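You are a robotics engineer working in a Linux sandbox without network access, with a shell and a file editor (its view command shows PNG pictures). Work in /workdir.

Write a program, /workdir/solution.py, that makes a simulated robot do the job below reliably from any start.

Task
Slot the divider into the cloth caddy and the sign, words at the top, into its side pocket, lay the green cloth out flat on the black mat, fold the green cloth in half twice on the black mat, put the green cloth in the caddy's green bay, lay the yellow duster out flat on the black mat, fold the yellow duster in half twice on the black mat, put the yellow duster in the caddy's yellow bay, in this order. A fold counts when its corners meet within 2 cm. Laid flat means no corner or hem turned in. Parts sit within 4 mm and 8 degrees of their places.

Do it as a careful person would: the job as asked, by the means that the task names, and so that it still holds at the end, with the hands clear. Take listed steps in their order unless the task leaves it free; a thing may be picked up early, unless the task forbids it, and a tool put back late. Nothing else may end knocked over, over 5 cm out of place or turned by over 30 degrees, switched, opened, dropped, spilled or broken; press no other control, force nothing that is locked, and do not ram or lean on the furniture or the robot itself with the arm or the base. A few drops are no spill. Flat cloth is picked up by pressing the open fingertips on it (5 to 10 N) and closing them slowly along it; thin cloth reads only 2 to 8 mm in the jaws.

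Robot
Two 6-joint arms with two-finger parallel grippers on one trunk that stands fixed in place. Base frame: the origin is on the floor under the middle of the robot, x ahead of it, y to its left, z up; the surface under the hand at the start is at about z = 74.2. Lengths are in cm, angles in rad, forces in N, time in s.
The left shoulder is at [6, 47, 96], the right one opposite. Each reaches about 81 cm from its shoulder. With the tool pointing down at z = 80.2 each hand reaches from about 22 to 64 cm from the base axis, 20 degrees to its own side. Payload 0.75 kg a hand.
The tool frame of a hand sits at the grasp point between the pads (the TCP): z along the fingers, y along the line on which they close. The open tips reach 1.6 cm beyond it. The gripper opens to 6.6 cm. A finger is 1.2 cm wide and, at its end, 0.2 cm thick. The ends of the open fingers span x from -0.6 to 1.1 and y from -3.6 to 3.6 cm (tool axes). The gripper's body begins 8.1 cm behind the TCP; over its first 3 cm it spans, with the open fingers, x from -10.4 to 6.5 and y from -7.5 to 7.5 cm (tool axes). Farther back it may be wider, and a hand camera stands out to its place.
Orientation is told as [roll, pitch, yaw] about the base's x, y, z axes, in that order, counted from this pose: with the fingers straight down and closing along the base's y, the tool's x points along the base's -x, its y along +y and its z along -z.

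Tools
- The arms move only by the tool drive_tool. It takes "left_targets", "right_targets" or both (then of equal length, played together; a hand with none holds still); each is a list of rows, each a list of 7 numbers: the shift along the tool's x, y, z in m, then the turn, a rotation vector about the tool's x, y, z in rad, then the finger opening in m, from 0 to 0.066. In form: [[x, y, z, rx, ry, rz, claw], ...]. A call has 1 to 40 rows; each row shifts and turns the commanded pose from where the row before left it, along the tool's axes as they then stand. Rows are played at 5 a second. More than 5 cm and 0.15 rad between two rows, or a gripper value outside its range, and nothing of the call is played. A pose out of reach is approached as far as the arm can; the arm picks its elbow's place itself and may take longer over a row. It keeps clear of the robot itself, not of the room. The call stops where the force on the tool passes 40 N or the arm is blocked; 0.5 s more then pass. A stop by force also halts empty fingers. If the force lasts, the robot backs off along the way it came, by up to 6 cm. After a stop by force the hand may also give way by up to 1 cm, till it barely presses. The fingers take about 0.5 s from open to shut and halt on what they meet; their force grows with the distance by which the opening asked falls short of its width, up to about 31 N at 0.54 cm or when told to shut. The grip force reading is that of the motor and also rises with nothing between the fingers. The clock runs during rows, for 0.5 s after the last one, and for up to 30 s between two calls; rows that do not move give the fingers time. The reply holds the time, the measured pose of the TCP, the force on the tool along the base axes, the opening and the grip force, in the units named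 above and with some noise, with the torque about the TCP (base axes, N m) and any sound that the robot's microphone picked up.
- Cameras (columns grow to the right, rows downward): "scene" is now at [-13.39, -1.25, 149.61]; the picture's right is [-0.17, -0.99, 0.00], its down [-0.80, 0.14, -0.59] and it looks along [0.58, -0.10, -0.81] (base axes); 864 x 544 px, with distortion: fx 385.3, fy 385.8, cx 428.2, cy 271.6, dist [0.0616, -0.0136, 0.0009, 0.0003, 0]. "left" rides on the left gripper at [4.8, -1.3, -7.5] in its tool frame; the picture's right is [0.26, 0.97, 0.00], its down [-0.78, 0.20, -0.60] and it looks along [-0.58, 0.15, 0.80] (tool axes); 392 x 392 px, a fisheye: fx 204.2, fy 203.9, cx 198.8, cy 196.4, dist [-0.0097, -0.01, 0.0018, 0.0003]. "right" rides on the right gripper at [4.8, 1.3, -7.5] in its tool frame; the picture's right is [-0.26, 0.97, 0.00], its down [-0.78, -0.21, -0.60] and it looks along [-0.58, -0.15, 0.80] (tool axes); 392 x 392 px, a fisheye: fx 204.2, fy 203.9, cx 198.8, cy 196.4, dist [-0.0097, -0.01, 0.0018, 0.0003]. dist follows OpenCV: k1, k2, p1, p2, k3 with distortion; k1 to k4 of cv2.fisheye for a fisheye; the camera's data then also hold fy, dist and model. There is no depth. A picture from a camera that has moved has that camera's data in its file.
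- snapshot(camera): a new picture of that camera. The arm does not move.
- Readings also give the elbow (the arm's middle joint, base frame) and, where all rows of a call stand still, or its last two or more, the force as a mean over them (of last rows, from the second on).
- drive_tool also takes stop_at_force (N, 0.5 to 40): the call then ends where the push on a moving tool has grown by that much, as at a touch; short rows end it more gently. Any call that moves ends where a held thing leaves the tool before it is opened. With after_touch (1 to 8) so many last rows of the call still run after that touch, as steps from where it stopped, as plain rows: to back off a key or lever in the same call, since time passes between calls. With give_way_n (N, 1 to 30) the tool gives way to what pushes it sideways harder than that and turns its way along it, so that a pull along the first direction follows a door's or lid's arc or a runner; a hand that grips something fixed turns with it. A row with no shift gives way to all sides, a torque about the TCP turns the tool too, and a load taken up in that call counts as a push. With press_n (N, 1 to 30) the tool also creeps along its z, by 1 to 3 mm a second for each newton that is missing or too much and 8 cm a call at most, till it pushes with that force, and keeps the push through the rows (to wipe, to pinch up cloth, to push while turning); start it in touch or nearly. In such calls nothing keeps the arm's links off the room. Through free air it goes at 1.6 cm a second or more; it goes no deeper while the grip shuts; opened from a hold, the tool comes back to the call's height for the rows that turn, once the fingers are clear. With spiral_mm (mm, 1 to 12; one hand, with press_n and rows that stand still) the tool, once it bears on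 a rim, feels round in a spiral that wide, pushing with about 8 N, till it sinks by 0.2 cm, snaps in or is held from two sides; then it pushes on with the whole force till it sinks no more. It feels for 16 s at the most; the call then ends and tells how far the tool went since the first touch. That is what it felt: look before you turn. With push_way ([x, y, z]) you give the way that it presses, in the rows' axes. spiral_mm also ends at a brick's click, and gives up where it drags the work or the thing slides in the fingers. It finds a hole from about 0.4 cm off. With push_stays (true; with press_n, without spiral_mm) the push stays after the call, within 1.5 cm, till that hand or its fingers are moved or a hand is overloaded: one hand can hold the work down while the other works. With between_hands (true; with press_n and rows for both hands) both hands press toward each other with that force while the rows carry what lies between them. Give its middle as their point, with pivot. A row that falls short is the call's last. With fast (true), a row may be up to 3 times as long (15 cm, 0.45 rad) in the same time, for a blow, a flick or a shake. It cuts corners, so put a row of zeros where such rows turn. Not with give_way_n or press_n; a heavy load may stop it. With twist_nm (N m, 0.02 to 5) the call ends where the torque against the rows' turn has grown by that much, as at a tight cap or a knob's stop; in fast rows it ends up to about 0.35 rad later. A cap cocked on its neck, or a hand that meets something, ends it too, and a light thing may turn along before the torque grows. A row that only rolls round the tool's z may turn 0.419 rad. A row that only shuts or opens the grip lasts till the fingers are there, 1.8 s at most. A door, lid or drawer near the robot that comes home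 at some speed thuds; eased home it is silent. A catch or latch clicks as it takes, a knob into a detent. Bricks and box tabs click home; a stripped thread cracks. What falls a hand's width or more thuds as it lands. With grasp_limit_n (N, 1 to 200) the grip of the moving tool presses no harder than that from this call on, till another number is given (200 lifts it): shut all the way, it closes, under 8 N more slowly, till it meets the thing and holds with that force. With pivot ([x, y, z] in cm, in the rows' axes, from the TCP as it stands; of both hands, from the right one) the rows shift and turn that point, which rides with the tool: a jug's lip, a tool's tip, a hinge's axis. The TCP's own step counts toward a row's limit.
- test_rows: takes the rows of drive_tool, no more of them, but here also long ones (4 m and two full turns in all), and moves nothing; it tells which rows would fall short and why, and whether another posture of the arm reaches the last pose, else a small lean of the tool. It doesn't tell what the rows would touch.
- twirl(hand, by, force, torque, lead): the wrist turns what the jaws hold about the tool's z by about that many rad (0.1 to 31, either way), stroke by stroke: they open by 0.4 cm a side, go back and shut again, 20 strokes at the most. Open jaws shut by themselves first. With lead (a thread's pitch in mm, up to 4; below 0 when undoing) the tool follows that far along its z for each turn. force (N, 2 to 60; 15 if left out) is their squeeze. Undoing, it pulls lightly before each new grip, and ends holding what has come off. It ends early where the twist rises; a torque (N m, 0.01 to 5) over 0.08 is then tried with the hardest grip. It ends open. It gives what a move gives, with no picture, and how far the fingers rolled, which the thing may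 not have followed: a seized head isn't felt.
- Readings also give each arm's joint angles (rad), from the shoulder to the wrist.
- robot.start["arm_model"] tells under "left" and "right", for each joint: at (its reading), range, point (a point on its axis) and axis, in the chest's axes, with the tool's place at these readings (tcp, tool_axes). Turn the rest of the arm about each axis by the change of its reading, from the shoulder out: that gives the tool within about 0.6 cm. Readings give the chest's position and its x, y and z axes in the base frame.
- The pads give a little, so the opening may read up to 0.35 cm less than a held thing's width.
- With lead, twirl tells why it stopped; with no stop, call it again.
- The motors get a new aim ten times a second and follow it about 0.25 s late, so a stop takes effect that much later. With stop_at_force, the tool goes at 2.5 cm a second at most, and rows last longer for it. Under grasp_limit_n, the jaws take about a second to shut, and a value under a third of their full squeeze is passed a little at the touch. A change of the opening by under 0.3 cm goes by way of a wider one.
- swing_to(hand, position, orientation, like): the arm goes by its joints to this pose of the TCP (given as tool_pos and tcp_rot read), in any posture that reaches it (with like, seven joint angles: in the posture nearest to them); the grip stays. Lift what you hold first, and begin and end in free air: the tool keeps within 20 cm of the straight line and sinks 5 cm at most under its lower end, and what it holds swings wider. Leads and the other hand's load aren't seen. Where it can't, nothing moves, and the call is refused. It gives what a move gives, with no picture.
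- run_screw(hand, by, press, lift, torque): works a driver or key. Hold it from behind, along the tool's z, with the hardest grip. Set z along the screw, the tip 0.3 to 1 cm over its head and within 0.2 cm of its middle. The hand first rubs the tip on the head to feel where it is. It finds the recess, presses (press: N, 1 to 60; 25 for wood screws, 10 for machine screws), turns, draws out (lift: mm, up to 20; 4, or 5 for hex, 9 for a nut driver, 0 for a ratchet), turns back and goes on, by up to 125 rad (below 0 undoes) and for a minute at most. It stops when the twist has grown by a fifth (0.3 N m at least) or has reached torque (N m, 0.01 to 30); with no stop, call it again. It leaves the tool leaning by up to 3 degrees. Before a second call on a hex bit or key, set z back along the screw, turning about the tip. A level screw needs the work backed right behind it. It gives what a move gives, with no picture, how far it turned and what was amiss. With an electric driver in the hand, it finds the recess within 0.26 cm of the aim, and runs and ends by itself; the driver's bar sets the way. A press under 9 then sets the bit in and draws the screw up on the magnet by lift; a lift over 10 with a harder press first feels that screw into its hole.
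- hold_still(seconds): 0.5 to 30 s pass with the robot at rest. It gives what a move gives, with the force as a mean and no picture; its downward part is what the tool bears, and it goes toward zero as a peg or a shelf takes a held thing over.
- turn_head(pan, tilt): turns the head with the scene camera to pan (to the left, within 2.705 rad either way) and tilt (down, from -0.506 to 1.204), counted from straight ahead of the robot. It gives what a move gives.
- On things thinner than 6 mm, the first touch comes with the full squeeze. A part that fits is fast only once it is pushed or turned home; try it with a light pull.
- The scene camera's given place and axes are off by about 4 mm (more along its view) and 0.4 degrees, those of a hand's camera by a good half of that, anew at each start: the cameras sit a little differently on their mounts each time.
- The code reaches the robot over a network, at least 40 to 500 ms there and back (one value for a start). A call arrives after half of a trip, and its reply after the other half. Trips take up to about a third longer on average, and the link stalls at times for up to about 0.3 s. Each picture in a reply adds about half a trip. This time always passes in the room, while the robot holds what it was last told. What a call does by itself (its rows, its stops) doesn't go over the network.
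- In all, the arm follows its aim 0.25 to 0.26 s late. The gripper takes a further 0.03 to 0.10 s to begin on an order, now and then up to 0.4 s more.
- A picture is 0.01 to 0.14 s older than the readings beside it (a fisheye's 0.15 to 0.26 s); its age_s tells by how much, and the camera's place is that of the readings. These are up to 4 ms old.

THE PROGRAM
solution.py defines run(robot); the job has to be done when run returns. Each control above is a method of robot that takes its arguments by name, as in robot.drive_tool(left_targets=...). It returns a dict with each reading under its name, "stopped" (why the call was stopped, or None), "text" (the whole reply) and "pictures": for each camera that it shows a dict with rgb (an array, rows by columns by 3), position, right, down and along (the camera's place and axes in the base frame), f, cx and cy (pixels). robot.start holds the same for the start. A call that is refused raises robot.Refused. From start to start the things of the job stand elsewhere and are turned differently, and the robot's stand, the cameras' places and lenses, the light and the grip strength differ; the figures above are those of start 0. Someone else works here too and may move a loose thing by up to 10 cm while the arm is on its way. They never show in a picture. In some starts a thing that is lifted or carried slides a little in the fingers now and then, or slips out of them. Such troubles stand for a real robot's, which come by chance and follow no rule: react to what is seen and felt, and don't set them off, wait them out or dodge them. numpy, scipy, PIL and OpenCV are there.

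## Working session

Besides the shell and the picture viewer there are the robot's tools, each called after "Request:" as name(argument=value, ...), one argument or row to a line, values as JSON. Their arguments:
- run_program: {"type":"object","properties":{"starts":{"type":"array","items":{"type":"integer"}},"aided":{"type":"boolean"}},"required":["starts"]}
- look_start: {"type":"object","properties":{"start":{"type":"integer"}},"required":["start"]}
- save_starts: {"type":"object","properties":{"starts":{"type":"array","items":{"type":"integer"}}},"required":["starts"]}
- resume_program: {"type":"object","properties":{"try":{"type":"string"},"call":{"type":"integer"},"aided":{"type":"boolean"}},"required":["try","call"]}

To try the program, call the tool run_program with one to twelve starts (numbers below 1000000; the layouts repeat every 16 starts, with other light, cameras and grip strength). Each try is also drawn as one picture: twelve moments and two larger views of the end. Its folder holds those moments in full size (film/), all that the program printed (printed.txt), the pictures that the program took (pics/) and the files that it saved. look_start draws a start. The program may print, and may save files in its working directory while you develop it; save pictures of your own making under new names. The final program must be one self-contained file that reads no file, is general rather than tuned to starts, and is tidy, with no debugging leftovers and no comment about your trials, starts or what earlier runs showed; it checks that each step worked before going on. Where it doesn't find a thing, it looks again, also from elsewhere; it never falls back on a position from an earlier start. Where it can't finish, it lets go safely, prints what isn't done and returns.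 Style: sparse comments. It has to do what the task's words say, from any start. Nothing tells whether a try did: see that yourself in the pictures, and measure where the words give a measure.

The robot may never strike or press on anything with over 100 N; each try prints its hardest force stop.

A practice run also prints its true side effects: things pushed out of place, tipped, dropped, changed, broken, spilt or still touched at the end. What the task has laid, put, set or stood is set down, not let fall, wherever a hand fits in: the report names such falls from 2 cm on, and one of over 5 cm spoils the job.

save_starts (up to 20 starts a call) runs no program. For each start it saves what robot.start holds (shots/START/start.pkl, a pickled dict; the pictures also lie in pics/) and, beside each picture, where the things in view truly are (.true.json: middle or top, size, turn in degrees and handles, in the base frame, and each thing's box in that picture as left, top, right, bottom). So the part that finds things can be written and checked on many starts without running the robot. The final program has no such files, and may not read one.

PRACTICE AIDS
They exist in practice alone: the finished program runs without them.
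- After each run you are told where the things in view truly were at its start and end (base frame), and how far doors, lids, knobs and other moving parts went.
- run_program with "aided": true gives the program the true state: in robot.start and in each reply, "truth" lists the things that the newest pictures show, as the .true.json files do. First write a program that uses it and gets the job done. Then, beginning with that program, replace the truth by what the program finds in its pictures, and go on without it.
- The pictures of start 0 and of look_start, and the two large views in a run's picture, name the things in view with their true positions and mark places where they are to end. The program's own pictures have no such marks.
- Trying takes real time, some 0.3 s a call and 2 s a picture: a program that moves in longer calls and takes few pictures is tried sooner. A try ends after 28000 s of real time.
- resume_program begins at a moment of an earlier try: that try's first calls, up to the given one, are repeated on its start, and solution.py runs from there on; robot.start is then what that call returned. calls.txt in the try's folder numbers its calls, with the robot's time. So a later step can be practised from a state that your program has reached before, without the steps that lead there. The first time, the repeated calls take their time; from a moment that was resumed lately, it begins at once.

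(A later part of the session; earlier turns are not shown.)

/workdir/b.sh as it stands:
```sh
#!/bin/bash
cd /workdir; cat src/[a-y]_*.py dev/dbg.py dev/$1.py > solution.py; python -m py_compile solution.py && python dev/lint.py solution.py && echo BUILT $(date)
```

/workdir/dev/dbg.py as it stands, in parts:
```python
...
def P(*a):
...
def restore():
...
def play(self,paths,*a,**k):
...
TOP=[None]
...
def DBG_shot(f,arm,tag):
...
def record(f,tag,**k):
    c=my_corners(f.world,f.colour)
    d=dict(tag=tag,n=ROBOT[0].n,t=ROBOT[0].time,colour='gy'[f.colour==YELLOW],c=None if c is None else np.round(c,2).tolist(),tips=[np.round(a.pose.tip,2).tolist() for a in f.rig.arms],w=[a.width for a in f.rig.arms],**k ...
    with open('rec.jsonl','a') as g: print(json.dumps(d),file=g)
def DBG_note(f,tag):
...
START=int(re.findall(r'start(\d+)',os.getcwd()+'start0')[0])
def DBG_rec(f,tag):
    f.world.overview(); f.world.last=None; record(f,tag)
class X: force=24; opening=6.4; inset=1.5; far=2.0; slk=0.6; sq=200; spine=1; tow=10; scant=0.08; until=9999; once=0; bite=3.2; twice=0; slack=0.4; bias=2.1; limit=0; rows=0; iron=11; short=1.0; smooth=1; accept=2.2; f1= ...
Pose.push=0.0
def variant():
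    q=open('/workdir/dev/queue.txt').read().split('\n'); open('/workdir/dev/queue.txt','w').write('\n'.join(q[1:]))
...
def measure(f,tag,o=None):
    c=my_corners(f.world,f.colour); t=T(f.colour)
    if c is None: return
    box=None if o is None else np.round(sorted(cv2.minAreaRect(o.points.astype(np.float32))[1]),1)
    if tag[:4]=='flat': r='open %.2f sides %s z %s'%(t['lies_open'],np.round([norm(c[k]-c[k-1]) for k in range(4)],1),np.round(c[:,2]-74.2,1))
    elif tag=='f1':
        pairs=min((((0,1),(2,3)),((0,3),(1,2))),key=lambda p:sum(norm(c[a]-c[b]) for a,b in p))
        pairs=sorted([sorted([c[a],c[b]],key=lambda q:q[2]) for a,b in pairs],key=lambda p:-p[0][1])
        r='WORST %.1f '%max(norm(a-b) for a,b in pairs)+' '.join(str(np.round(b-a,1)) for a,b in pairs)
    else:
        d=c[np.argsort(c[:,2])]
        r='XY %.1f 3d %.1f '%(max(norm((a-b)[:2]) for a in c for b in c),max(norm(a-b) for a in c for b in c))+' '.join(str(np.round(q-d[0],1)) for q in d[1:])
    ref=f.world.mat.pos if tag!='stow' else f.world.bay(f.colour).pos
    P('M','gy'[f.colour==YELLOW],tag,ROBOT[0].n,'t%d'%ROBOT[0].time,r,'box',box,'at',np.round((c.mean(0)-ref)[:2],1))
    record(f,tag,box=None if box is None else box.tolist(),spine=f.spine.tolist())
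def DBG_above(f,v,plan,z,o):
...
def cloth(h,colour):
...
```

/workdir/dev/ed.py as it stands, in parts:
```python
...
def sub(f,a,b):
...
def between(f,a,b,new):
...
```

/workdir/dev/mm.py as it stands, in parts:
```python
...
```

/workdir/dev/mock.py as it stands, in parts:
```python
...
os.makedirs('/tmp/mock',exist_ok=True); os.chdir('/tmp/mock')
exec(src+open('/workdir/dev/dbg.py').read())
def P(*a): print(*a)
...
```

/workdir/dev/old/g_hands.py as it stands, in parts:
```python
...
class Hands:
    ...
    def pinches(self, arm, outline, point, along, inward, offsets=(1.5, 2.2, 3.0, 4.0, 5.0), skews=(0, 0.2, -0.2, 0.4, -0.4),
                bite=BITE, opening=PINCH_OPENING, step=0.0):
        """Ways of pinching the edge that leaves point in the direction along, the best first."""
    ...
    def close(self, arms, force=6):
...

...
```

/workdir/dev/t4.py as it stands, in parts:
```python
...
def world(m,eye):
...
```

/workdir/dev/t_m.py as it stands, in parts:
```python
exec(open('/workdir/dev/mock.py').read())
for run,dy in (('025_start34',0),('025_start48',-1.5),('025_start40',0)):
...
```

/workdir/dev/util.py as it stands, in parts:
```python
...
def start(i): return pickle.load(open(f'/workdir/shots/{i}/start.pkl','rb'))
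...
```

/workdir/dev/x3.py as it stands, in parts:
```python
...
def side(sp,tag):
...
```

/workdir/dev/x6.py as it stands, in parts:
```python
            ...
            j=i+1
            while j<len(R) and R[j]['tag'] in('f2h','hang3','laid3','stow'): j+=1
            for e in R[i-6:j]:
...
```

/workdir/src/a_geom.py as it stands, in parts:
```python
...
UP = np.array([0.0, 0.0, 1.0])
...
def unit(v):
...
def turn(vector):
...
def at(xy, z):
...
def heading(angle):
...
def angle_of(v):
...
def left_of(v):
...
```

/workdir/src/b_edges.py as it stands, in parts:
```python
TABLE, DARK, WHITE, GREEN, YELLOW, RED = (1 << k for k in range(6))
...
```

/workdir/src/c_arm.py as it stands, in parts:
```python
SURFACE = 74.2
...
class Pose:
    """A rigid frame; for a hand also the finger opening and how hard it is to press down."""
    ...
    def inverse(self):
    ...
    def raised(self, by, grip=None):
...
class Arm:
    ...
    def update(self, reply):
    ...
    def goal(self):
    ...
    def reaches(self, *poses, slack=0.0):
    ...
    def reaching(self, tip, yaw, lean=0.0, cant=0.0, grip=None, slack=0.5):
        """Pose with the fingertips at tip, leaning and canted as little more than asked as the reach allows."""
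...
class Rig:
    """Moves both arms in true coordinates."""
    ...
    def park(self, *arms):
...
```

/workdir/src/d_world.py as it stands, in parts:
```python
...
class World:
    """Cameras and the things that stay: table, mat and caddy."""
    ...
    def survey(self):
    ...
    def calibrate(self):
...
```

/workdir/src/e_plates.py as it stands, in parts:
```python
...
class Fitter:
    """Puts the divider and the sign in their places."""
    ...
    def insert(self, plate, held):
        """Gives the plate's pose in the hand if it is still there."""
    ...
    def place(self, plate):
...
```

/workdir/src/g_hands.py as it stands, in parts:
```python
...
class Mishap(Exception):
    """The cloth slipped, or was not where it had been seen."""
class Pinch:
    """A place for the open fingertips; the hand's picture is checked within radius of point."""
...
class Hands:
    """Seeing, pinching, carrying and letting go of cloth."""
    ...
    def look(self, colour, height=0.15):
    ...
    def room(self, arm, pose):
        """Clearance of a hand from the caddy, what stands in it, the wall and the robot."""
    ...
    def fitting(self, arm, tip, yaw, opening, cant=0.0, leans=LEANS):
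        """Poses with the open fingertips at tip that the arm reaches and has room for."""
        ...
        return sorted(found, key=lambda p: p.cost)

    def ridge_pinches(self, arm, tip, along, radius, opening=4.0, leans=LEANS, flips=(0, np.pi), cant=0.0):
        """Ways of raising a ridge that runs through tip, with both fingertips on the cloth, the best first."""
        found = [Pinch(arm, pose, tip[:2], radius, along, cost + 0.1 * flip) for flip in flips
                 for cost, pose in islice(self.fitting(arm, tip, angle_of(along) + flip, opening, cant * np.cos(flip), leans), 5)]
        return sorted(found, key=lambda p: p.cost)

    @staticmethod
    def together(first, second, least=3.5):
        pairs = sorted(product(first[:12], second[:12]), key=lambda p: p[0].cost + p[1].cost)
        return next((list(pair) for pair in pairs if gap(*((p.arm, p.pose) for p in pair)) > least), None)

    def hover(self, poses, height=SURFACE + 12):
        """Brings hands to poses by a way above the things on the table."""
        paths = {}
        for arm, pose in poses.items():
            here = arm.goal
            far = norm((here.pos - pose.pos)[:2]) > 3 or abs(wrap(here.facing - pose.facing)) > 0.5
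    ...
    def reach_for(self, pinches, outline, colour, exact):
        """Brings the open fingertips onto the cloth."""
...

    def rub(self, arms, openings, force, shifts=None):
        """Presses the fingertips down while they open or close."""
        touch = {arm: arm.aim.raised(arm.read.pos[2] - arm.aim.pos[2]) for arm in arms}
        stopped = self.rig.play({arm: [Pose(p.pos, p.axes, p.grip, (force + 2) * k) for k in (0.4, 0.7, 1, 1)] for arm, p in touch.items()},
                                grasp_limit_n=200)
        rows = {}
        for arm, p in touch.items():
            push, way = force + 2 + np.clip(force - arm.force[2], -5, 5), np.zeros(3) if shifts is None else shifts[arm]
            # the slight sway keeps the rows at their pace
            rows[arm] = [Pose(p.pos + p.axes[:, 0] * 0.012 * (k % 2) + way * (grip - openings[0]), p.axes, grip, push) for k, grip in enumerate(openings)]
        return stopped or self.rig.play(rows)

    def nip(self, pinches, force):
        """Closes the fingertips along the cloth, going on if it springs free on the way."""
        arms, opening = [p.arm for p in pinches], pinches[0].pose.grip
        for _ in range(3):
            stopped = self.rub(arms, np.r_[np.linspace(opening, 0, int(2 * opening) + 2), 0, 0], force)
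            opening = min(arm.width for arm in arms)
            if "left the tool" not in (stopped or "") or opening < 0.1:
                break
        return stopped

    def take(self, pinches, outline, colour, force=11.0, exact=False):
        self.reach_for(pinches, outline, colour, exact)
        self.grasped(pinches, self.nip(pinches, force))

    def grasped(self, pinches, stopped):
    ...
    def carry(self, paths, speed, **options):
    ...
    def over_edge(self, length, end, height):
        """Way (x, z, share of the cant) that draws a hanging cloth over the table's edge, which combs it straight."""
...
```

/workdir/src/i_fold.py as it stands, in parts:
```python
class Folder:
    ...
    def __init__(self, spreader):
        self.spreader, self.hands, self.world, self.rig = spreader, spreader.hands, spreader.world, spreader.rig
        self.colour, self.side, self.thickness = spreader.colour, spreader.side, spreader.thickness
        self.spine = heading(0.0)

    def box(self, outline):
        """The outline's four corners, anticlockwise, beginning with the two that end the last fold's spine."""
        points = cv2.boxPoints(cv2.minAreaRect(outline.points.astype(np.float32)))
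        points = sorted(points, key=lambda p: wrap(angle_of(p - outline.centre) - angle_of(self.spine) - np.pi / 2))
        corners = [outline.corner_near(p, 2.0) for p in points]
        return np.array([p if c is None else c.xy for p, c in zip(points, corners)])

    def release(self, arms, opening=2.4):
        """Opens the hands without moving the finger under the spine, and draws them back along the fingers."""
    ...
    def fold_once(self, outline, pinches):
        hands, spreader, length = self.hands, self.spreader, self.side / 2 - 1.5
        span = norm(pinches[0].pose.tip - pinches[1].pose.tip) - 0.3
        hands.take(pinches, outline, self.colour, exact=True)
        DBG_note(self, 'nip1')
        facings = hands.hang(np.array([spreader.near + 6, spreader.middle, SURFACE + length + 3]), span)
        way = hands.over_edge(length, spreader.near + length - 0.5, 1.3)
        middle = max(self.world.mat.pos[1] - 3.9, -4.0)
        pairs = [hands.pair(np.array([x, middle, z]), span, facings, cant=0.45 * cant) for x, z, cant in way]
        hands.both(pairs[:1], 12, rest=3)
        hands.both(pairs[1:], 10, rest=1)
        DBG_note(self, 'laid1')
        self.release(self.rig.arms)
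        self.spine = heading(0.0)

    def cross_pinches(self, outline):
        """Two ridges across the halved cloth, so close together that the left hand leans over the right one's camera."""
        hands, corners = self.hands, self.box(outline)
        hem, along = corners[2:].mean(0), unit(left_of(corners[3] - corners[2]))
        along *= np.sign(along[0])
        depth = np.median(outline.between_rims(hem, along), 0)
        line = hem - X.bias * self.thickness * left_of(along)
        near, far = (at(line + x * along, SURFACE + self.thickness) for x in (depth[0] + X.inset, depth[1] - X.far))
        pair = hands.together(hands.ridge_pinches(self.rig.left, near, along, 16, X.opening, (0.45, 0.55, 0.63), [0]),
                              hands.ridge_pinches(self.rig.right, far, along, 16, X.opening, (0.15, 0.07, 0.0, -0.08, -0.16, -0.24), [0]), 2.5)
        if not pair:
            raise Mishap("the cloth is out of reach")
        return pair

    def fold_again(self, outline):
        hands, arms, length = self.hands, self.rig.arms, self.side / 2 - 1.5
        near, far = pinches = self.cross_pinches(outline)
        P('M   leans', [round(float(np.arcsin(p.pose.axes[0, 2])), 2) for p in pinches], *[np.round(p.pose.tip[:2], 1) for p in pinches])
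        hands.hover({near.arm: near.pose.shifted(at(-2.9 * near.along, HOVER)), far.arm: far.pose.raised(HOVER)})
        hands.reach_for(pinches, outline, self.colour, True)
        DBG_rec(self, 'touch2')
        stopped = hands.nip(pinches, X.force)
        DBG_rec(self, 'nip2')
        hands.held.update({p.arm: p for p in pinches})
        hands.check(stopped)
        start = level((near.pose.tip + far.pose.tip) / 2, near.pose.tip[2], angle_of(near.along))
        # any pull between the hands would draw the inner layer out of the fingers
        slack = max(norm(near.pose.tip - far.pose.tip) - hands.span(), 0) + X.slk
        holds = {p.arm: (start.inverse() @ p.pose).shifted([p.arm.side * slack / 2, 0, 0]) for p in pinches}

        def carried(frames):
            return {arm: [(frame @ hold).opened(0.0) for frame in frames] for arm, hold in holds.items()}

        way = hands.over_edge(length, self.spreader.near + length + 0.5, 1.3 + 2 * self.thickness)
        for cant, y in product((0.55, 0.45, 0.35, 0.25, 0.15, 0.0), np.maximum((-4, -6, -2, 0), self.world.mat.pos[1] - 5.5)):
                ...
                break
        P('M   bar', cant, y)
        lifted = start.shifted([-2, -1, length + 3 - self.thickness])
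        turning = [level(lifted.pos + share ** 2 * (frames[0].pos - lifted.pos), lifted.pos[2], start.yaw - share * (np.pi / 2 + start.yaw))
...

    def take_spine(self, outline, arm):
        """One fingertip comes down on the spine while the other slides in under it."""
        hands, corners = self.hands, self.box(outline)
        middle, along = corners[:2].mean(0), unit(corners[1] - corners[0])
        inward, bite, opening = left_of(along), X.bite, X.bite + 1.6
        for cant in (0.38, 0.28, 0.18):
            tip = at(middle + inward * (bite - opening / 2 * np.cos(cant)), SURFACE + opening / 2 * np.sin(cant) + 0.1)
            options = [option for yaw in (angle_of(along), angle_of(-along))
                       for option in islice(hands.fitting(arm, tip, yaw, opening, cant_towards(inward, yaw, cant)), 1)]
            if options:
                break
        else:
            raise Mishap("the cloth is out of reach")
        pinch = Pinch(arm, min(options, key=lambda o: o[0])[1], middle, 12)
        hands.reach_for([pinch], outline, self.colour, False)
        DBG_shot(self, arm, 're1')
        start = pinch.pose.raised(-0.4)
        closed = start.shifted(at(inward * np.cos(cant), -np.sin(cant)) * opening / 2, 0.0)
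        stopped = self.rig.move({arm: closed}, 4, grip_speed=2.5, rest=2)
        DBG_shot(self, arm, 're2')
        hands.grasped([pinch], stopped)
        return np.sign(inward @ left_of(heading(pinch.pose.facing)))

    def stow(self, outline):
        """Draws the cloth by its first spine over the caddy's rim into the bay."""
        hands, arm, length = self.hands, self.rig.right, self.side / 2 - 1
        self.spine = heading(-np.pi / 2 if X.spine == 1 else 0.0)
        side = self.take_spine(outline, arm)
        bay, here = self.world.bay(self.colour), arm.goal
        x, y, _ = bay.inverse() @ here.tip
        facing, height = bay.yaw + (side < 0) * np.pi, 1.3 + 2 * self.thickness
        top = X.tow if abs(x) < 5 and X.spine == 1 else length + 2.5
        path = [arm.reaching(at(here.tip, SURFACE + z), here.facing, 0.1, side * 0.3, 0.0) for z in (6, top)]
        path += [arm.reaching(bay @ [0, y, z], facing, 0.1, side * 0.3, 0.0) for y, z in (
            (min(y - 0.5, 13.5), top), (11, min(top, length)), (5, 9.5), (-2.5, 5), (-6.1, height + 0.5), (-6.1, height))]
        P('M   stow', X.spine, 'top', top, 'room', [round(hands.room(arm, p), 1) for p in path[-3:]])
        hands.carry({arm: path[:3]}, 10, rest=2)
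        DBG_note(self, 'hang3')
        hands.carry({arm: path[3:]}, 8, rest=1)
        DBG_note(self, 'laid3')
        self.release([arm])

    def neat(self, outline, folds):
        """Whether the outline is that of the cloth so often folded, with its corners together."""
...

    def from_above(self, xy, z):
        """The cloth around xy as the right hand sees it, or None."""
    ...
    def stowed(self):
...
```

```bash
cd /workdir; mkdir -p dev/old/src_0440; cp src/*.py dev/old/src_0440/; cat > /tmp/e.py <<'E'
import sys; sys.path.insert(0,'/workdir/dev')
from ed import *
f='/workdir/src/i_fold.py'
between(f,"        way = hands.over_edge(length, self.spreader.near + length + 0.5, 1.3 + 2 * self.thickness)","        lifted = start.shifted",
'''        nearest = self.spreader.near + length + 0.5
        ends = np.arange(np.clip(self.world.bay(self.colour).pos[0] + 5, nearest, nearest + 12), nearest - 1, -1.5)
        for end, cant, y in product(ends, (0.55, 0.45, 0.35, 0.25, 0.12, 0.0), np.maximum((-4, -6, -2, 0), self.world.mat.pos[1] - 4.5)):
            frames = [Pose([x, y, z], turn([0, share * (cant if x > 35 else 0.45), 0]) @ turn(-UP * np.pi / 2))
                      for x, z, share in hands.over_edge(length, end, 1.3 + 2 * self.thickness)]
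            if all(arm.reaches(*path[-2:], slack=0.3) and hands.room(arm, path[-1]) > 1 for arm, path in carried(frames).items()):
                break
        P('M   bar', end, cant, y)
''')
sub(f,"stopped = hands.nip(pinches, X.force)","stopped = hands.nip(pinches, (X.force, X.farforce))")
between(f,"    def take_spine","    def neat",'''    def take_spine(self, outline, arm):
        """One fingertip holds the first fold's edge down while the other slides in under both its halves."""
        hands, corners = self.hands, self.box(outline, heading(-np.pi / 2))
        middle, along = corners[:2].mean(0), unit(corners[1] - corners[0])
        inward, opening, cant = left_of(along), X.bite + 1.6, X.scoop + self.thickness
        tip = at(middle + inward * (X.bite - opening / 2 * np.cos(cant)), SURFACE + opening / 2 * np.sin(cant))
        _, pose = next(hands.fitting(arm, tip, angle_of(along), opening, cant), (0, None))
        if pose is None:
            raise Mishap("the cloth is out of reach")
        pinch = Pinch(arm, pose, middle, 12)
        hands.reach_for([pinch], outline, self.colour, False)
        DBG_shot(self, arm, 're1')
        stopped = hands.nip([pinch], X.scforce, {arm: at(-inward * np.cos(cant), np.sin(cant)) / 2})
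        DBG_shot(self, arm, 're2'); DBG_rec(self, 'nip3')
        hands.grasped([pinch], stopped)
        P('M   spine', arm.width)
        if arm.width < 2.1 * self.thickness - 0.03:
            hands.carry({arm: arm.goal.raised(-2.0)}, 6)
            self.release([arm])
            raise Mishap("only one half of the cloth was caught")

    def stow(self, outline):
        """Draws the cloth over the caddy's rim into its bay, so low that it stays flat."""
        hands, arm, height = self.hands, self.rig.right, 1.3 + 2 * self.thickness
        self.take_spine(outline, arm)
        bay = self.world.bay(self.colour)
        x, y, _ = bay.inverse() @ arm.goal.tip
        before = min(y - 3, 13.0)
        swerve = np.clip(np.arctan2(-1.2 * x, y - before), -0.6, 0.6)
        path = [arm.reaching(bay @ tip, bay.yaw + yaw, 0.1, cant, 0.0) for *tip, yaw, cant in (
            (0.7 * x, 0.75 * y + 0.25 * before, 4.5, 0.5 * swerve, 0.6), (-0.2 * x, before, X.tow, swerve, 0.7),
            (-0.15 * x, 7, X.tow, 0.3 * swerve, 0.7), (-0.05 * x, -0.5, 6, 0, 0.6), (0, -4.5, 4, 0, 0.45), (0, -6.1, height, 0, 0.3))]
        P('M   stow', round(x, 1), round(y, 1), 'room', [round(hands.room(arm, p), 1) for p in path])
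        hands.carry({arm: path[:3]}, 8)
        DBG_note(self, 'hang3')
        hands.carry({arm: path[3:]}, 8, rest=1)
        DBG_note(self, 'laid3')
        self.release([arm])

''')
sub(f,'''    def box(self, outline):
        """The outline's four corners, anticlockwise, beginning with the two that end the last fold's spine."""''','''    @staticmethod
    def box(outline, side):
        """The outline's four corners, anticlockwise, beginning with the two that lie towards side."""''')
sub(f,"angle_of(self.spine) - np.pi / 2))","angle_of(side) - np.pi / 2))")
sub(f,"self.hands, self.box(outline)\n        hem","self.hands, self.box(outline, heading(0.0))\n        hem")
sub(f,"        self.release(self.rig.arms)\n        self.spine = heading(0.0)\n","        self.release(self.rig.arms)\n")
sub(f,"        self.spine = heading(0.0)\n","")
g='/workdir/src/g_hands.py'
between(g,"    def rub(self","    def take(self",'''    def rub(self, arms, openings, force, shifts=None):
        """Presses the fingertips down while they open or close."""
        forces = dict(zip(arms, np.broadcast_to(force, len(arms))))
        touch = {arm: arm.aim.raised(arm.read.pos[2] - arm.aim.pos[2]) for arm in arms}
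        stopped = self.rig.play({arm: [Pose(p.pos, p.axes, p.grip, (forces[arm] + 2) * k) for k in (0.4, 0.7, 1, 1)] for arm, p in touch.items()},
                                grasp_limit_n=200)
        rows = {}
        for arm, p in touch.items():
            push, way = forces[arm] + 2 + np.clip(forces[arm] - arm.force[2], -5, 5), np.zeros(3) if shifts is None else shifts[arm]
            # the slight sway keeps the rows at their pace
            rows[arm] = [Pose(p.pos + p.axes[:, 0] * 0.012 * (k % 2) + way * (grip - openings[0]), p.axes, grip, push) for k, grip in enumerate(openings)]
        return stopped or self.rig.play(rows)

    def nip(self, pinches, force, shifts=None):
        """Closes the fingertips along the cloth, going on if it springs free on the way."""
        arms, opening = [p.arm for p in pinches], pinches[0].pose.grip
        for _ in range(3):
            stopped = self.rub(arms, np.r_[np.linspace(opening, 0, int(2 * opening) + 2), 0, 0], force, shifts)
            opening = min(arm.width for arm in arms)
            if "left the tool" not in (stopped or "") or opening < 0.1:
                break
        return stopped

''')
d='/workdir/dev/dbg.py'
sub(d,"spine=1; tow=10;","farforce=24; scoop=0.1; scforce=8; tow=7.5;")
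sub(d,",spine=f.spine.tolist())",")")
E
python /tmp/e.py; cat dev/ed.py; cat > dev/p_z.py <<'E'
@guarded
def run(robot):
    variant(); f=restore(); TOP[0]=f; h=f.hands; colour=f.colour
    o=h.look(colour,0.15+f.thickness); measure(f,'f1',o)
    f.fold_again(o)
    o=h.look(colour,0.15+2*f.thickness); measure(f,'f2',o)
    f.from_above(o.centre,SURFACE+3*f.thickness)
    f.stow(o); f.stowed()
E
./b.sh p_z; cat dev/t_m.py; printf '036_start68 200 farforce=15\n034_start60 329 farforce=15\n' > dev/queue.txt
```

```text
def _p(f): return f if f.startswith('/') else '/workdir/'+f if '/' in f else '/workdir/src/'+f
def sub(f,a,b):
    f=_p(f); s=open(f).read(); assert s.count(a)==1,(f,a,s.count(a)); open(f,'w').write(s.replace(a,b))
def between(f,a,b,new):
    f=_p(f); s=open(f).read(); i=s.index(a); j=s.index(b,i) if b else len(s); open(f,'w').write(s[:i]+new+s[j:])
BUILT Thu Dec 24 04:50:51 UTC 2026
exec(open('/workdir/dev/mock.py').read())
for run,dy in (('025_start34',0),('025_start48',-1.5),('025_start40',0)):
  for colour in (GREEN,YELLOW):
    w=load(run); w.mat=w.mat.shifted([0,dy,0]); w.caddy=w.caddy.shifted([0,dy,0]); h=H[0]=Hands(w); sp=Spreader(h,colour,28.0,0.3); f=Folder(sp); my=w.mat.pos[1]
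    print('==',run,colour,w.mat.pos)
    o=shape(w,(44.3,sp.middle),(28,28),0.03)
    if colour==GREEN:
        h.stand_by(); sp.smooth(o,sp.square(o)[0],[2]*4)
        h.stand_by(); f.fold_once(o,f.middle_pinches(sp.square(o)[0])); y=(w.rig.left.goal.tip[1]+w.rig.right.goal.tip[1])/2; print('mid',y)
        h.stand_by(); f.fold_again(shape(w,(37.3,y+0.3),(14.8,28),0.02)); y=(w.rig.left.goal.tip[1]+w.rig.right.goal.tip[1])/2
    h.stand_by(); f.stow(shape(w,(37.7,y-0.3),(15,14.5)))
    w.close_up=lambda *a,**k:1/0
    for xy in (w.bay(colour).pos[:2],np.array([38,y])):
        try: f.from_above(xy,75.)
        except ZeroDivisionError: print('above',w.rig.right.goal.axes[:,2],w.rig.right.goal.tip)
    w.rig.park()
```

```bash
cd /workdir; cat dev/mock.py; sed -i 's/^    if colour==GREEN:$/    if 1:/; s/h.stand_by(); f.stow(shape(w,(37.7,y-0.3),(15,14.5)))/x=w.rig.right.goal.tip[0]; print("endx",x,y); h.stand_by(); f.stow(shape(w,(x-4,y-0.3),(15,14.5)))/; s/sp=Spreader(h,colour,28.0,0.3)/sp=Spreader(h,colour,28.0,0.3 if colour==GREEN else 0.15)/' dev/t_m.py; timeout 500 python dev/t_m.py 2>&1 | cut -c1-170 | grep -v "pinched\|touch" | head -90
```

```text
exec(open('/workdir/dev/util.py').read())
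src=''.join(open(f).read() for f in sorted(glob.glob('/workdir/src/[a-y]_*.py')))
os.makedirs('/tmp/mock',exist_ok=True); os.chdir('/tmp/mock')
exec(src+open('/workdir/dev/dbg.py').read())
def P(*a): print(*a)
class FR: n=0; time=0; truth={}
ROBOT[0]=FR
for k in ('DBG_look','DBG_note','DBG_shot','DBG_aim','DBG_hand','DBG_rec','measure'): globals()[k]=lambda *a,**k:None
def load(run):
    f=sorted(glob.glob(f'/workdir/runs/{run}/ck*.pkl'))[0]
    sp,n,tr=_Un(open(f,'rb')).load(); w=sp.world
    w.edge=w.plan.xy[w.table & (np.abs(w.plan.xy[..., 1]) < 15), 0].min(); w.gaze=(0,.9)
    fit=Fitter(w); w.fitted=list(fit.plates); return w
def fake_play(self,paths,**k):
    h=H[0]; worst={}
    n=max(len(p) for p in paths.values())
    for i in range(n):
        for a,p in paths.items():
            a.aim=a.sent=a.read=p[min(i,len(p)-1)]; a.width=max(a.aim.grip,0.4)
            worst[a.name+' slack']=min(worst.get(a.name+' slack',99),a.slack(a.aim)); worst[a.name+' room']=min(worst.get(a.name+' room',99),h.room(a,a.goal.opened(a.aim.grip)))
            worst[a.name+' z']=min(worst.get(a.name+' z',99),(a.goal@a.body(a.aim.grip))[:,2].min()-SURFACE+1)
        worst['gap']=min(worst.get('gap',99),gap(*((a,a.goal.opened(a.aim.grip)) for a in self.arms))-1.5)
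    bad={k:round(v,1) for k,v in worst.items() if v<0.3}
    if bad: print('   BAD',n,bad,[a.goal.tip for a in paths],[s.function for s in __import__('inspect').stack()[2:5]])
    FR.time+=n*.2+.5
Rig.play=fake_play
Hands.locate=lambda *a:np.zeros(6)
H=[None]
def shape(w,c,size,yaw=0,z=0.15):
    return Outline(w.plan,w.plan.fill(rectangle(level(c,0,yaw),size)),SURFACE+z)
== 025_start34 8 [47.42  3.94 74.2 ]
   square 1.014 [28.19 28.23] [0.06 0.36 0.1  0.1 ] True
   smooth [10, 10] 2
   smooth [5, 2] 2
   BAD 12 {'right slack': 0.3} [array([56.63, 15.32, 74.13]), array([57.33, -9.9 , 74.13])] ['stroke', 'smooth', '<module>']
   square 1.014 [28.19 28.23] [0.06 0.36 0.1  0.1 ] True
mid 0.041091311145874165
M   leans [0.55, 0.07] [31.4 -0.4] [42.8 -0.2]
   BAD 17 {'right slack': 0.2} [array([28.51, -0.41, 79.5 ]), array([42.81, -0.15, 79.5 ])] ['carry', 'hover', 'fold_again']
M   bar 43.09651613728447 0.12 -0.5595000190520039
endx 42.382785638648485 0.6257990526500294
M   spine 0.4
Traceback (most recent call last):
  File "/workdir/dev/t_m.py", line 11, in <module>
    x=w.rig.right.goal.tip[0]; print("endx",x,y); h.stand_by(); f.stow(shape(w,(x-4,y-0.3),(15,14.5)))
                                                                ~~~~~~^^^^^^^^^^^^^^^^^^^^^^^^^^^^^^^^
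  File "<string>", line 1884, in stow
  File "<string>", line 1879, in take_spine
Mishap: only one half of the cloth was caught
```

```bash
cd /workdir; sed -i 's/max(a.aim.grip,0.4)/max(a.aim.grip,0.9)/' dev/mock.py; sed -i 's/self.world.mat.pos\[1\] - 4.5)/self.world.mat.pos[1] - 5.5)/' src/i_fold.py; ./b.sh p_z; timeout 500 python dev/t_m.py 2>&1 | cut -c1-170 | grep -v "pinched\|touch\|square\|smooth" | head -90
```

```text
BUILT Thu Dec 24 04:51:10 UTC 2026
== 025_start34 8 [47.42  3.94 74.2 ]
mid 0.041091311145874165
M   leans [0.55, 0.07] [31.4 -0.4] [42.8 -0.2]
   BAD 17 {'right slack': 0.2} [array([28.51, -0.41, 79.5 ]), array([42.81, -0.15, 79.5 ])] ['carry', 'hover', 'fold_again']
M   bar 43.09651613728447 0.12 -1.5595000190520039
endx 42.38280738039176 -0.3741689394487264
M   spine 0.9
M   stow 0.3 20.8 room [4.4, 4.8, 4.1, 5.1, 2.6, 0.6]
above [-0.12 -0.08 -0.99] [ 43.06 -23.87  93.34]
above [ 0.08  0.12 -0.99] [38.76 -1.56 94.03]
== 025_start34 16 [47.42  3.94 74.2 ]
mid 0.04109128230322945
M   leans [0.63, 0.15] [31.4 -0. ] [42.8  0.2]
M   bar 45.91910412886641 0.0 -1.5595000190520039
   BAD 8 {'right slack': -0.8} [array([44.72,  6.2 , 82.03]), array([47.12, -6.36, 82.76])] ['insist', 'release', 'fold_again']
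endx 47.11914875685799 -0.08232484610479762
   BAD 25 {'right slack': 0.1} [array([36.42, 36.  , 93.2 ]), array([ 36.42, -36.  ,  93.2 ])] ['carry', 'hover', 'stand_by']
M   spine 0.9
M   stow -14.1 21.3 room [3.0, 4.5, 4.2, 4.3, 2.6, 0.3]
above [ 0.05  0.02 -1.  ] [ 59.06 -26.35  93.99]
above [ 0.08  0.12 -0.99] [38.76 -1.27 94.03]
== 025_start48 8 [48.32 -6.8  74.2 ]
mid -3.901684880735769
M   leans [0.55, 0.07] [31.4 -4.4] [42.8 -4.2]
M   bar 44.02329303983358 0.35 -4.0
endx 44.26469695279259 -2.8148312623738505
M   spine 0.9
M   stow 1.3 29.2 room [6.3, 4.9, 4.1, 5.1, 2.6, 0.6]
above [-0.14 -0.05 -0.99] [ 44.27 -35.93  93.34]
above [ 0.03  0.04 -1.  ] [39.85 -2.48 93.99]
== 025_start48 16 [48.32 -6.8  74.2 ]
mid -3.901684772949303
M   leans [0.55, 0.07] [31.4 -4. ] [42.8 -3.8]
M   bar 51.318377420399926 0.0 -4.0
endx 50.11878163470006 -2.8141087998707173
M   spine 0.9
M   stow -12.0 29.2 room [5.0, 4.1, 4.2, 4.2, 2.6, 0.3]
above [ 0.05  0.01 -1.  ] [ 59.83 -37.24  93.99]
above [ 0.03  0.04 -1.  ] [39.85 -2.48 93.99]
== 025_start40 8 [46.97 -0.59 74.2 ]
mid -3.9990374666037836
M   leans [0.55, 0.07] [31.4 -4.4] [42.8 -4.2]
M   bar 42.843563670413616 0.35 -4.0
endx 43.08459824956248 -2.813352154388287
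M   spine 0.9
M   stow 1.3 23.2 room [4.3, 4.8, 4.1, 5.1, 2.6, 0.6]
above [-0.13 -0.07 -0.99] [ 42.96 -29.03  93.34]
above [ 0.03  0.04 -1.  ] [39.85 -2.48 93.99]
== 025_start40 16 [46.97 -0.59 74.2 ]
mid -3.999037477331
M   leans [0.55, 0.07] [31.4 -4. ] [42.8 -3.8]
M   bar 49.96573100133288 0.0 -4.0
endx 48.76581008591576 -2.812895932563084
M   spine 0.9
M   stow -12.2 23.1 room [2.9, 4.5, 4.2, 4.2, 2.6, 0.3]
above [ 0.05  0.02 -1.  ] [ 58.76 -30.93  93.99]
above [ 0.03  0.04 -1.  ] [39.85 -2.48 93.99]
```

```bash
cd /workdir; sed -i 's/nearest, nearest + 12), nearest - 1, -1.5)/nearest, nearest + X.out), nearest - 1, -1.5)/; s/(0.55, 0.45, 0.35, 0.25, 0.12, 0.0), np.max/(0.55, 0.45, 0.35, 0.25, 0.12), np.max/' src/i_fold.py; sed -i 's/farforce=24;/farforce=24; out=0;/' dev/dbg.py; ./b.sh p_z
```

```text
BUILT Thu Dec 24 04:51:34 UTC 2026
```

Request:
resume_program(
  try="036_start68",
  call=200,
  aided=true,
)

```text
start 68: the program ran to its end; ended at 401 s after 49 calls; force stops 0; side effects: none; picture: runs/084_start68/film.png
truly, at the start (base frame, cm): red divider middle [50.3, -5.5, 76.7], turned -102.0 degrees; white sign middle [47.7, -19.6, 77.7], turned -121.0 degrees; green cloth middle [38.2, 26.6, 76.8], its own corners [[44.0, 34.7, 75.1], [35.5, 30.0, 74.3], [30.8, 21.4, 74.3], [45.0, 33.8, 75.9]], 20% lying open; black mat top [47.7, -6.5, 74.2], turned -90.0 degrees; caddy's green bay top [38.4, -36.0, 74.4], turned -90.0 degrees; yellow duster middle [56.7, 24.0, 75.5], its own corners [[58.2, 31.0, 74.1], [60.7, 19.9, 74.1], [59.5, 19.0, 77.2], [52.8, 35.1, 74.2]], 31% lying open; caddy's yellow bay top [57.6, -36.0, 74.4], turned -90.0 degrees; cloth caddy middle [48.0, -37.0, 76.0], turned -90.0 degrees
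truly, at the end (base frame, cm): red divider middle [48.1, -36.1, 76.9], turned -90.0 degrees; white sign middle [48.0, -46.5, 77.9], turned -180.0 degrees; green cloth middle [38.0, -36.7, 75.6], its own corners [[30.8, -31.3, 76.3], [32.2, -29.5, 74.9], [29.8, -32.0, 75.6], [30.7, -31.3, 75.7]], 28% lying open; black mat top [47.7, -6.5, 74.2], turned -90.0 degrees; caddy's green bay top [38.4, -36.1, 74.4], turned -90.0 degrees; yellow duster middle [56.7, 24.0, 75.5], its own corners [[58.2, 31.0, 74.1], [60.7, 19.9, 74.1], [59.5, 19.0, 77.2], [52.8, 35.1, 74.2]], 31% lying open; caddy's yellow bay top [57.6, -36.1, 74.4], turned -90.0 degrees; cloth caddy middle [48.0, -37.1, 76.0], turned -90.0 degrees
```

Request:
resume_program(
  try="034_start60",
  call=329,
  aided=true,
)

```text
start 60: the program ran to its end; ended at 695 s after 40 calls; force stops 1, the hardest at 40 N; side effects: wipes yellow is still touched; picture: runs/085_start60/film.png
truly, at the start (base frame, cm): red divider middle [54.9, -1.1, 76.7], turned -95.0 degrees; white sign middle [53.3, -18.8, 77.7], turned -119.0 degrees; green cloth middle [38.3, 17.8, 76.9], its own corners [[44.6, 23.9, 74.6], [36.1, 20.5, 74.3], [30.8, 12.3, 74.5], [44.4, 26.4, 77.9]], 19% lying open; black mat top [47.7, -6.5, 74.2], turned -90.0 degrees; caddy's green bay top [38.4, -36.0, 74.4], turned -90.0 degrees; yellow duster middle [56.7, 24.0, 75.5], its own corners [[58.2, 31.0, 74.1], [60.7, 20.0, 74.1], [59.5, 19.0, 77.2], [52.7, 35.1, 74.2]], 31% lying open; caddy's yellow bay top [57.6, -36.0, 74.4], turned -90.0 degrees; cloth caddy middle [48.0, -37.0, 76.0], turned -90.0 degrees
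truly, at the end (base frame, cm): red divider middle [48.0, -35.9, 76.9], turned -90.0 degrees; white sign middle [48.1, -46.3, 77.9], turned -180.0 degrees; green cloth middle [38.2, -35.4, 75.6], its own corners [[30.3, -29.3, 75.9], [33.1, -27.3, 75.1], [33.6, -27.6, 74.7], [31.9, -29.3, 74.7]], 29% lying open; black mat top [47.7, -6.5, 74.2], turned -90.0 degrees; caddy's green bay top [38.4, -36.0, 74.4], turned -90.0 degrees; yellow duster middle [38.3, -5.8, 74.7], its own corners [[30.6, -0.3, 74.4], [32.5, 0.3, 75.3], [32.7, 1.2, 74.5], [33.0, 0.1, 75.3]], 27% lying open; cloth caddy middle [48.0, -37.0, 76.0], turned -90.0 degrees
CRASH
```

```bash
cd /workdir; grep -h "^M\|Error\|Mishap\|pinched" runs/08[45]_*/log.txt | cut -c1-200; sed -i "s/in('f2h','hang3'/in('f2h','nip3','hang3'/" dev/x6.py; python dev/x6.py 084,085; python dev/mm.py 084,085 'above|re1|re2|hang3|laid3' 6 0.9
```

```text
M VARIANT 036_start68 200 farforce=15
M g f1 201 t326 WORST 0.8 [-0.3 -0.3  0.7] [-0.2 -0.1  0.6] box [15.2 28.1] at [-16.   -1.6]
M   leans [0.55, 0.0] [32.2 -8.4] [42.9 -8.7]
M   bar 43.138925444436715 0.35 -4.0
M g f2 229 t372 XY 2.7 3d 2.8 [-2.4 -1.3  0.8] [-0.7 -0.5  1.1] [-0.3  0.2  1.4] box [14.5 17. ] at [-16.6   8.4]
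   pinched right 1.07 at [ 37.5  -11.09] [ 0.53  1.85 -0.03] [-1.3 -6.  16.3] 387.6
M   spine 0.95
M   stow -0.3 27.8 room [5.4, 4.8, 4.2, 5.1, 2.6, 0.6]
M g stow 249 t400 XY 3.5 3d 3.5 [-2.4 -2.5  0.7] [-1.5 -1.8  0.8] [-1.4 -1.8  1.4] box [15.2 16. ] at [-7.6  5.1]
M VARIANT 034_start60 329 farforce=15
M y f1 330 t632 WORST 1.9 [-0.3  1.1  0.9] [-0.5  1.8  0.4] box [14.2 28.1] at [-13.2   2.9]
M   leans [0.55, 0.0] [35.4 -4.3] [46.  -4.2]
M   bar 42.55859570885658 0.45 -6.0
M y f2 357 t680 XY 2.6 3d 2.6 [2.1 1.5 0.1] [2.  1.  0.9] [2.4 0.5 1. ] box [13.8 15.6] at [-15.5   7. ]
   pinched right 1.9 at [ 38.75 -12.81] [ 0.15 -1.03 -0.29] [-1.3 -2.   3.3] 694.7
    raise Mishap("the cloth slipped" if lost else stopped)
<run_path>.Mishap: stopped in row 7 (right hand): the force on the tool passed its limit at 40 N (the readings are from after the stop); the commanded pose is now the measured one
084_start68 g 229
  f1     [31.9  6.   1. ] [32.2  6.3  0.3] [ 31.2 -21.3   0.3] [ 31.  -21.4   0.9] tips [36.6 35.8 20.5] [ 36.5 -35.8  19.9] [4.5, 4.47]
  touch2 [31.9  6.   1. ] [32.1  6.3  0.3] [ 30.8 -21.3   0.3] [ 30.6 -21.3   0.8] tips [32.  -8.5  0.9] [42.9 -8.7  0.8] [6.4, 6.28]
  nip2   [31.7  3.6  0.9] [31.8  3.9  0.3] [ 30.2 -19.1   0.3] [ 29.9 -19.    0.8] tips [32.  -8.6  0.7] [42.6 -9.   0.6] [1.1, 1.02]
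  lift2  [28.8 -8.9  4.1] [ 29.7 -10.    1.8] [ 29.3 -10.    4. ] [ 28.7 -11.6   4.7] tips [30.4 -9.5 15.4] [40.5 -9.8 15.7] [0.88, 0.9]
  hang2  [19.7  2.5  4.5] [18.8  1.5  2.4] [18.9  3.1  5.3] [17.7  3.5  6.2] tips [20.6  1.  16.3] [21.  -9.  15.9] [0.8, 0.82]
  laid2  [32.3  2.7  0.3] [29.9  1.5  0.9] [31.5  2.2  1.3] [31.9  2.9  1.7] tips [42.8  1.   2.6] [43.1 -8.9  2.2] [0.78, 0.82]
  f2     [31.9  2.8  0.3] [29.5  1.5  1.1] [31.2  2.3  1.4] [31.6  3.   1.7] tips [36.6 35.8 20. ] [ 36.5 -35.8  19.4] [4.45, 4.42]
  nip3   [31.5  2.   0.3] [29.2  0.5  1. ] [30.8  1.4  1.3] [31.1  1.6  1.9] tips [36.5 35.9 20. ] [38.1 -7.8  0.9] [4.45, 1.07]
  hang3  [ 31.4 -20.2   0.3] [ 29.3 -21.8   1.1] [ 30.7 -20.8   1.2] [ 30.8 -20.4   1.7] tips [36.5 35.9 20. ] [ 38.4 -28.1   7.9] [4.45, 0.95]
  laid3  [ 32.1 -29.    0.8] [ 29.7 -31.5   1.4] [ 30.6 -30.8   1.5] [ 30.7 -30.9   2.1] tips [36.5 35.9 20. ] [ 38.3 -40.9   2.2] [4.45, 0.88]
  stow   [ 32.1 -29.    0.7] [ 29.7 -31.5   1.4] [ 30.6 -30.8   1.5] [ 30.7 -30.8   2.1] tips [36.5 36.  20. ] [ 43.4 -35.   19.3] [4.45, 6.6]
085_start60 y 357
  f1     [ 34.8 -18.    0.1] [34.1 10.   1. ] [ 34.3 -16.2   0.5] [34.4  8.9  0.1] tips [36.2 35.9 18.4] [ 36.9 -36.1  18.9] [4.44, 4.49]
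  touch2 [ 34.9 -18.1   0.1] [34.   9.7  1. ] [ 34.5 -16.3   0.5] [34.3  8.6  0.1] tips [35.6 -4.3  0.8] [45.7 -4.1  0.2] [6.26, 6.38]
  nip2   [ 34.4 -15.4   0.1] [34.3  7.1  1.2] [ 34.4 -13.7   0.5] [34.7  6.   0.1] tips [35.5 -4.1  0.8] [45.7 -4.2  0.1] [0.64, 0.31]
  lift2  [34.8 -5.7  3.2] [32.5 -3.7  4.4] [33.8 -7.2  5.3] [33.5 -6.4  5. ] tips [33.7 -5.3 16. ] [43.6 -5.4 15.4] [0.36, 0.29]
  hang2  [19.9 -1.3  3. ] [21.1 -0.3  4.3] [18.8 -0.2  5.5] [19.8 -1.2  5. ] tips [19.9 -1.3 16. ] [ 20.6 -11.   16.1] [0.36, 0.29]
  laid2  [30.5 -0.5  0.1] [32.6  1.   0.3] [32.5  0.5  1.1] [32.9 -0.1  1.1] tips [42.4 -1.3  2.4] [ 42.5 -10.8   1.9] [0.36, 0.29]
  f2     [30.5 -0.5  0.1] [32.6  1.   0.2] [32.5  0.5  1. ] [32.9 -0.   1.1] tips [36.1 35.8 19.8] [ 36.4 -36.   19.5] [4.52, 4.49]
  nip3   [30.5 -0.5  0.2] [32.6  1.   0.3] [32.4  0.1  1.1] [32.9 -0.1  1.1] tips [36.1 35.9 19.8] [ 38.9 -13.    0.3] [4.52, 1.9]
9
```

View /workdir/v/a.png

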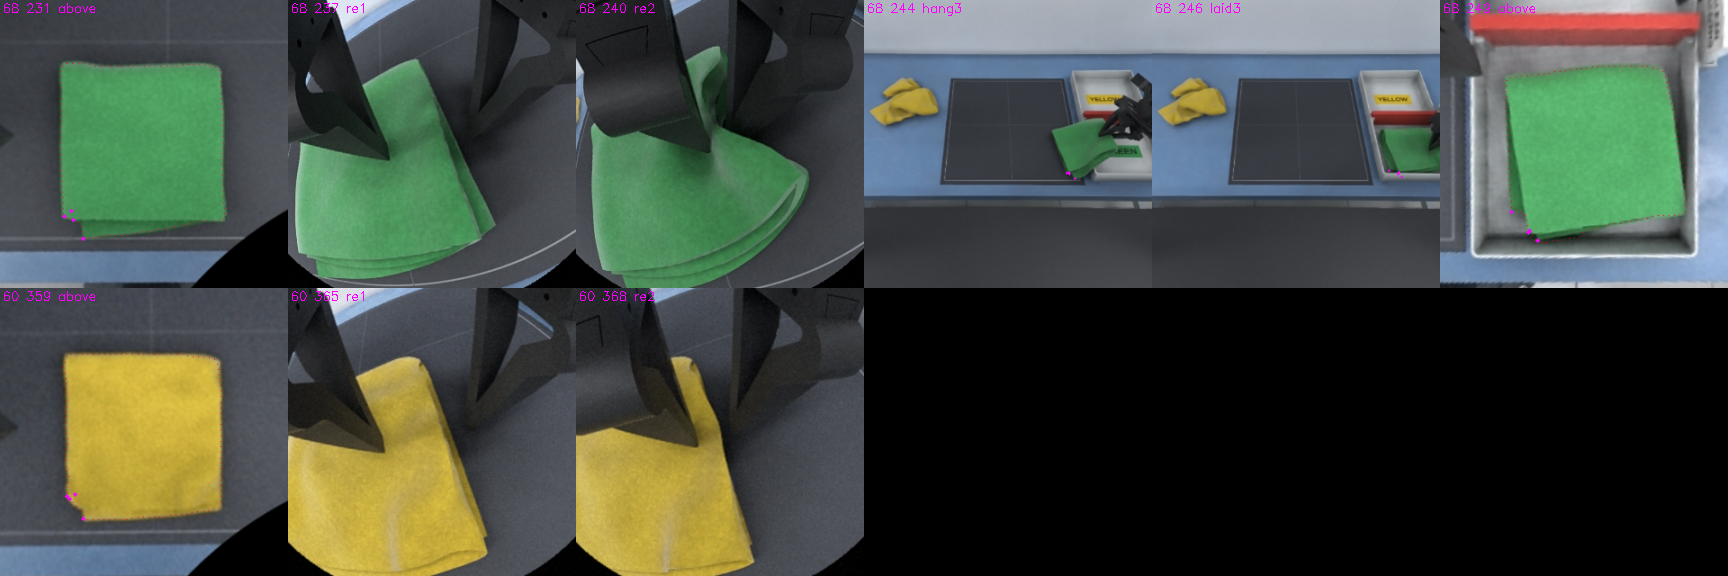

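```bash
cd /workdir; cat > /tmp/e.py <<'E'
import sys; sys.path.insert(0,'/workdir/dev')
from ed import *
f='/workdir/src/i_fold.py'
sub(f,"left_of(along), X.bite + 1.6, X.scoop + self.thickness","left_of(along), X.bite + 0.9, X.scoop * self.thickness")
sub(f,'''            (0.7 * x, 0.75 * y + 0.25 * before, 4.5, 0.5 * swerve, 0.6), (-0.2 * x, before, X.tow, swerve, 0.7),
            (-0.15 * x, 7, X.tow, 0.3 * swerve, 0.7), (-0.05 * x, -0.5, 6, 0, 0.6), (0, -4.5, 4, 0, 0.45), (0, -6.1, height, 0, 0.3))]''',
'''            (0.8 * x, 0.8 * y + 0.2 * before, 0.6 * X.tow, 0.5 * swerve, 0.5), (-0.2 * x, before, X.tow, swerve, 0.5),
            (-0.15 * x, 7, X.tow, 0.3 * swerve, 0.5), (-0.05 * x, -0.5, max(6, X.tow - 5.5), 0, 0.5), (0, -4.5, 4, 0, 0.4), (0, -6.1, height, 0, 0.3))]''')
d='/workdir/dev/dbg.py'
sub(d,"scoop=0.1; scforce=8;","scoop=0.9; scforce=5;")
sub(d,"tips=[np.round","X={k:getattr(X,k) for k in VARY},tips=[np.round")
sub(d,"Pose.push=0.0\n","Pose.push=0.0; VARY={}\n")
E
python /tmp/e.py; cat > dev/p_k.py <<'E'
VARY.update(inset=(1.2,2.0),farforce=(15,24),force=(19,24),tow=(7.5,11,14.5),smooth=(0,1))
@guarded
def run(robot):
    rig=Rig(robot); w=World(rig); rig.park(); w.survey(); w.calibrate(); f=Fitter(w); f.place(f.divider); f.place(f.sign)
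    h=Hands(w); X.until=1180; X.once=1; X.f2=5; X.looks=30
    for k in range(9):
        n=START//2*5+k
        X.inset=VARY['inset'][n%2]; X.farforce=VARY['farforce'][n//2%2]; X.force=VARY['force'][(n//4+n)%2]; X.tow=VARY['tow'][n%3]; X.smooth=(n//2+n//4)%2
        P('M CYCLE',k,{k:getattr(X,k) for k in VARY})
        cloth(h,(GREEN,YELLOW)[START%2])
E
./b.sh p_k; timeout 500 python dev/t_m.py 2>&1 | cut -c1-170 | grep "BAD\|stow\|Error"
```

```text
BUILT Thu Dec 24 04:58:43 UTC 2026
   BAD 12 {'right slack': 0.3} [array([56.63, 15.32, 74.13]), array([57.33, -9.9 , 74.13])] ['stroke', 'smooth', '<module>']
   BAD 17 {'right slack': 0.2} [array([28.51, -0.41, 79.5 ]), array([42.81, -0.15, 79.5 ])] ['carry', 'hover', 'fold_again']
   BAD 19 {'right slack': 0.3} [array([42.92,  3.84, 76.1 ]), array([42.92, -6.96, 76.1 ])] ['carry', 'fold_again', '<module>']
   BAD 8 {'right slack': -0.0} [array([42.6 ,  5.93, 82.7 ]), array([42.74, -6.68, 83.26])] ['insist', 'release', 'fold_again']
M   stow 0.6 20.8 room [5.4, 5.2, 4.2, 5.8, 2.8, 0.6]
   BAD 12 {'right slack': 0.3} [array([56.63, 15.32, 74.13]), array([57.33, -9.9 , 74.13])] ['stroke', 'smooth', '<module>']
   BAD 25 {'right slack': 0.3} [array([36.42, 36.  , 93.2 ]), array([ 36.42, -36.  ,  93.2 ])] ['carry', 'hover', 'stand_by']
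M   stow -19.1 21.3 room [4.7, 4.8, 4.2, 5.1, 2.8, 0.3]
M   stow 1.0 29.2 room [8.0, 5.2, 4.2, 5.8, 2.8, 0.6]
M   stow -18.2 29.2 room [7.3, 4.2, 4.2, 5.1, 2.8, 0.3]
   BAD 26 {'right slack': 0.2} [array([35.97, 36.  , 93.2 ]), array([ 35.97, -36.  ,  93.2 ])] ['carry', 'hover', 'stand_by']
M   stow 1.0 23.2 room [5.6, 5.1, 4.2, 5.8, 2.8, 0.6]
   BAD 26 {'right slack': 0.2} [array([35.97, 36.  , 93.2 ]), array([ 35.97, -36.  ,  93.2 ])] ['carry', 'hover', 'stand_by']
M   stow -18.2 23.2 room [5.1, 4.7, 4.2, 5.1, 2.8, 0.3]
```

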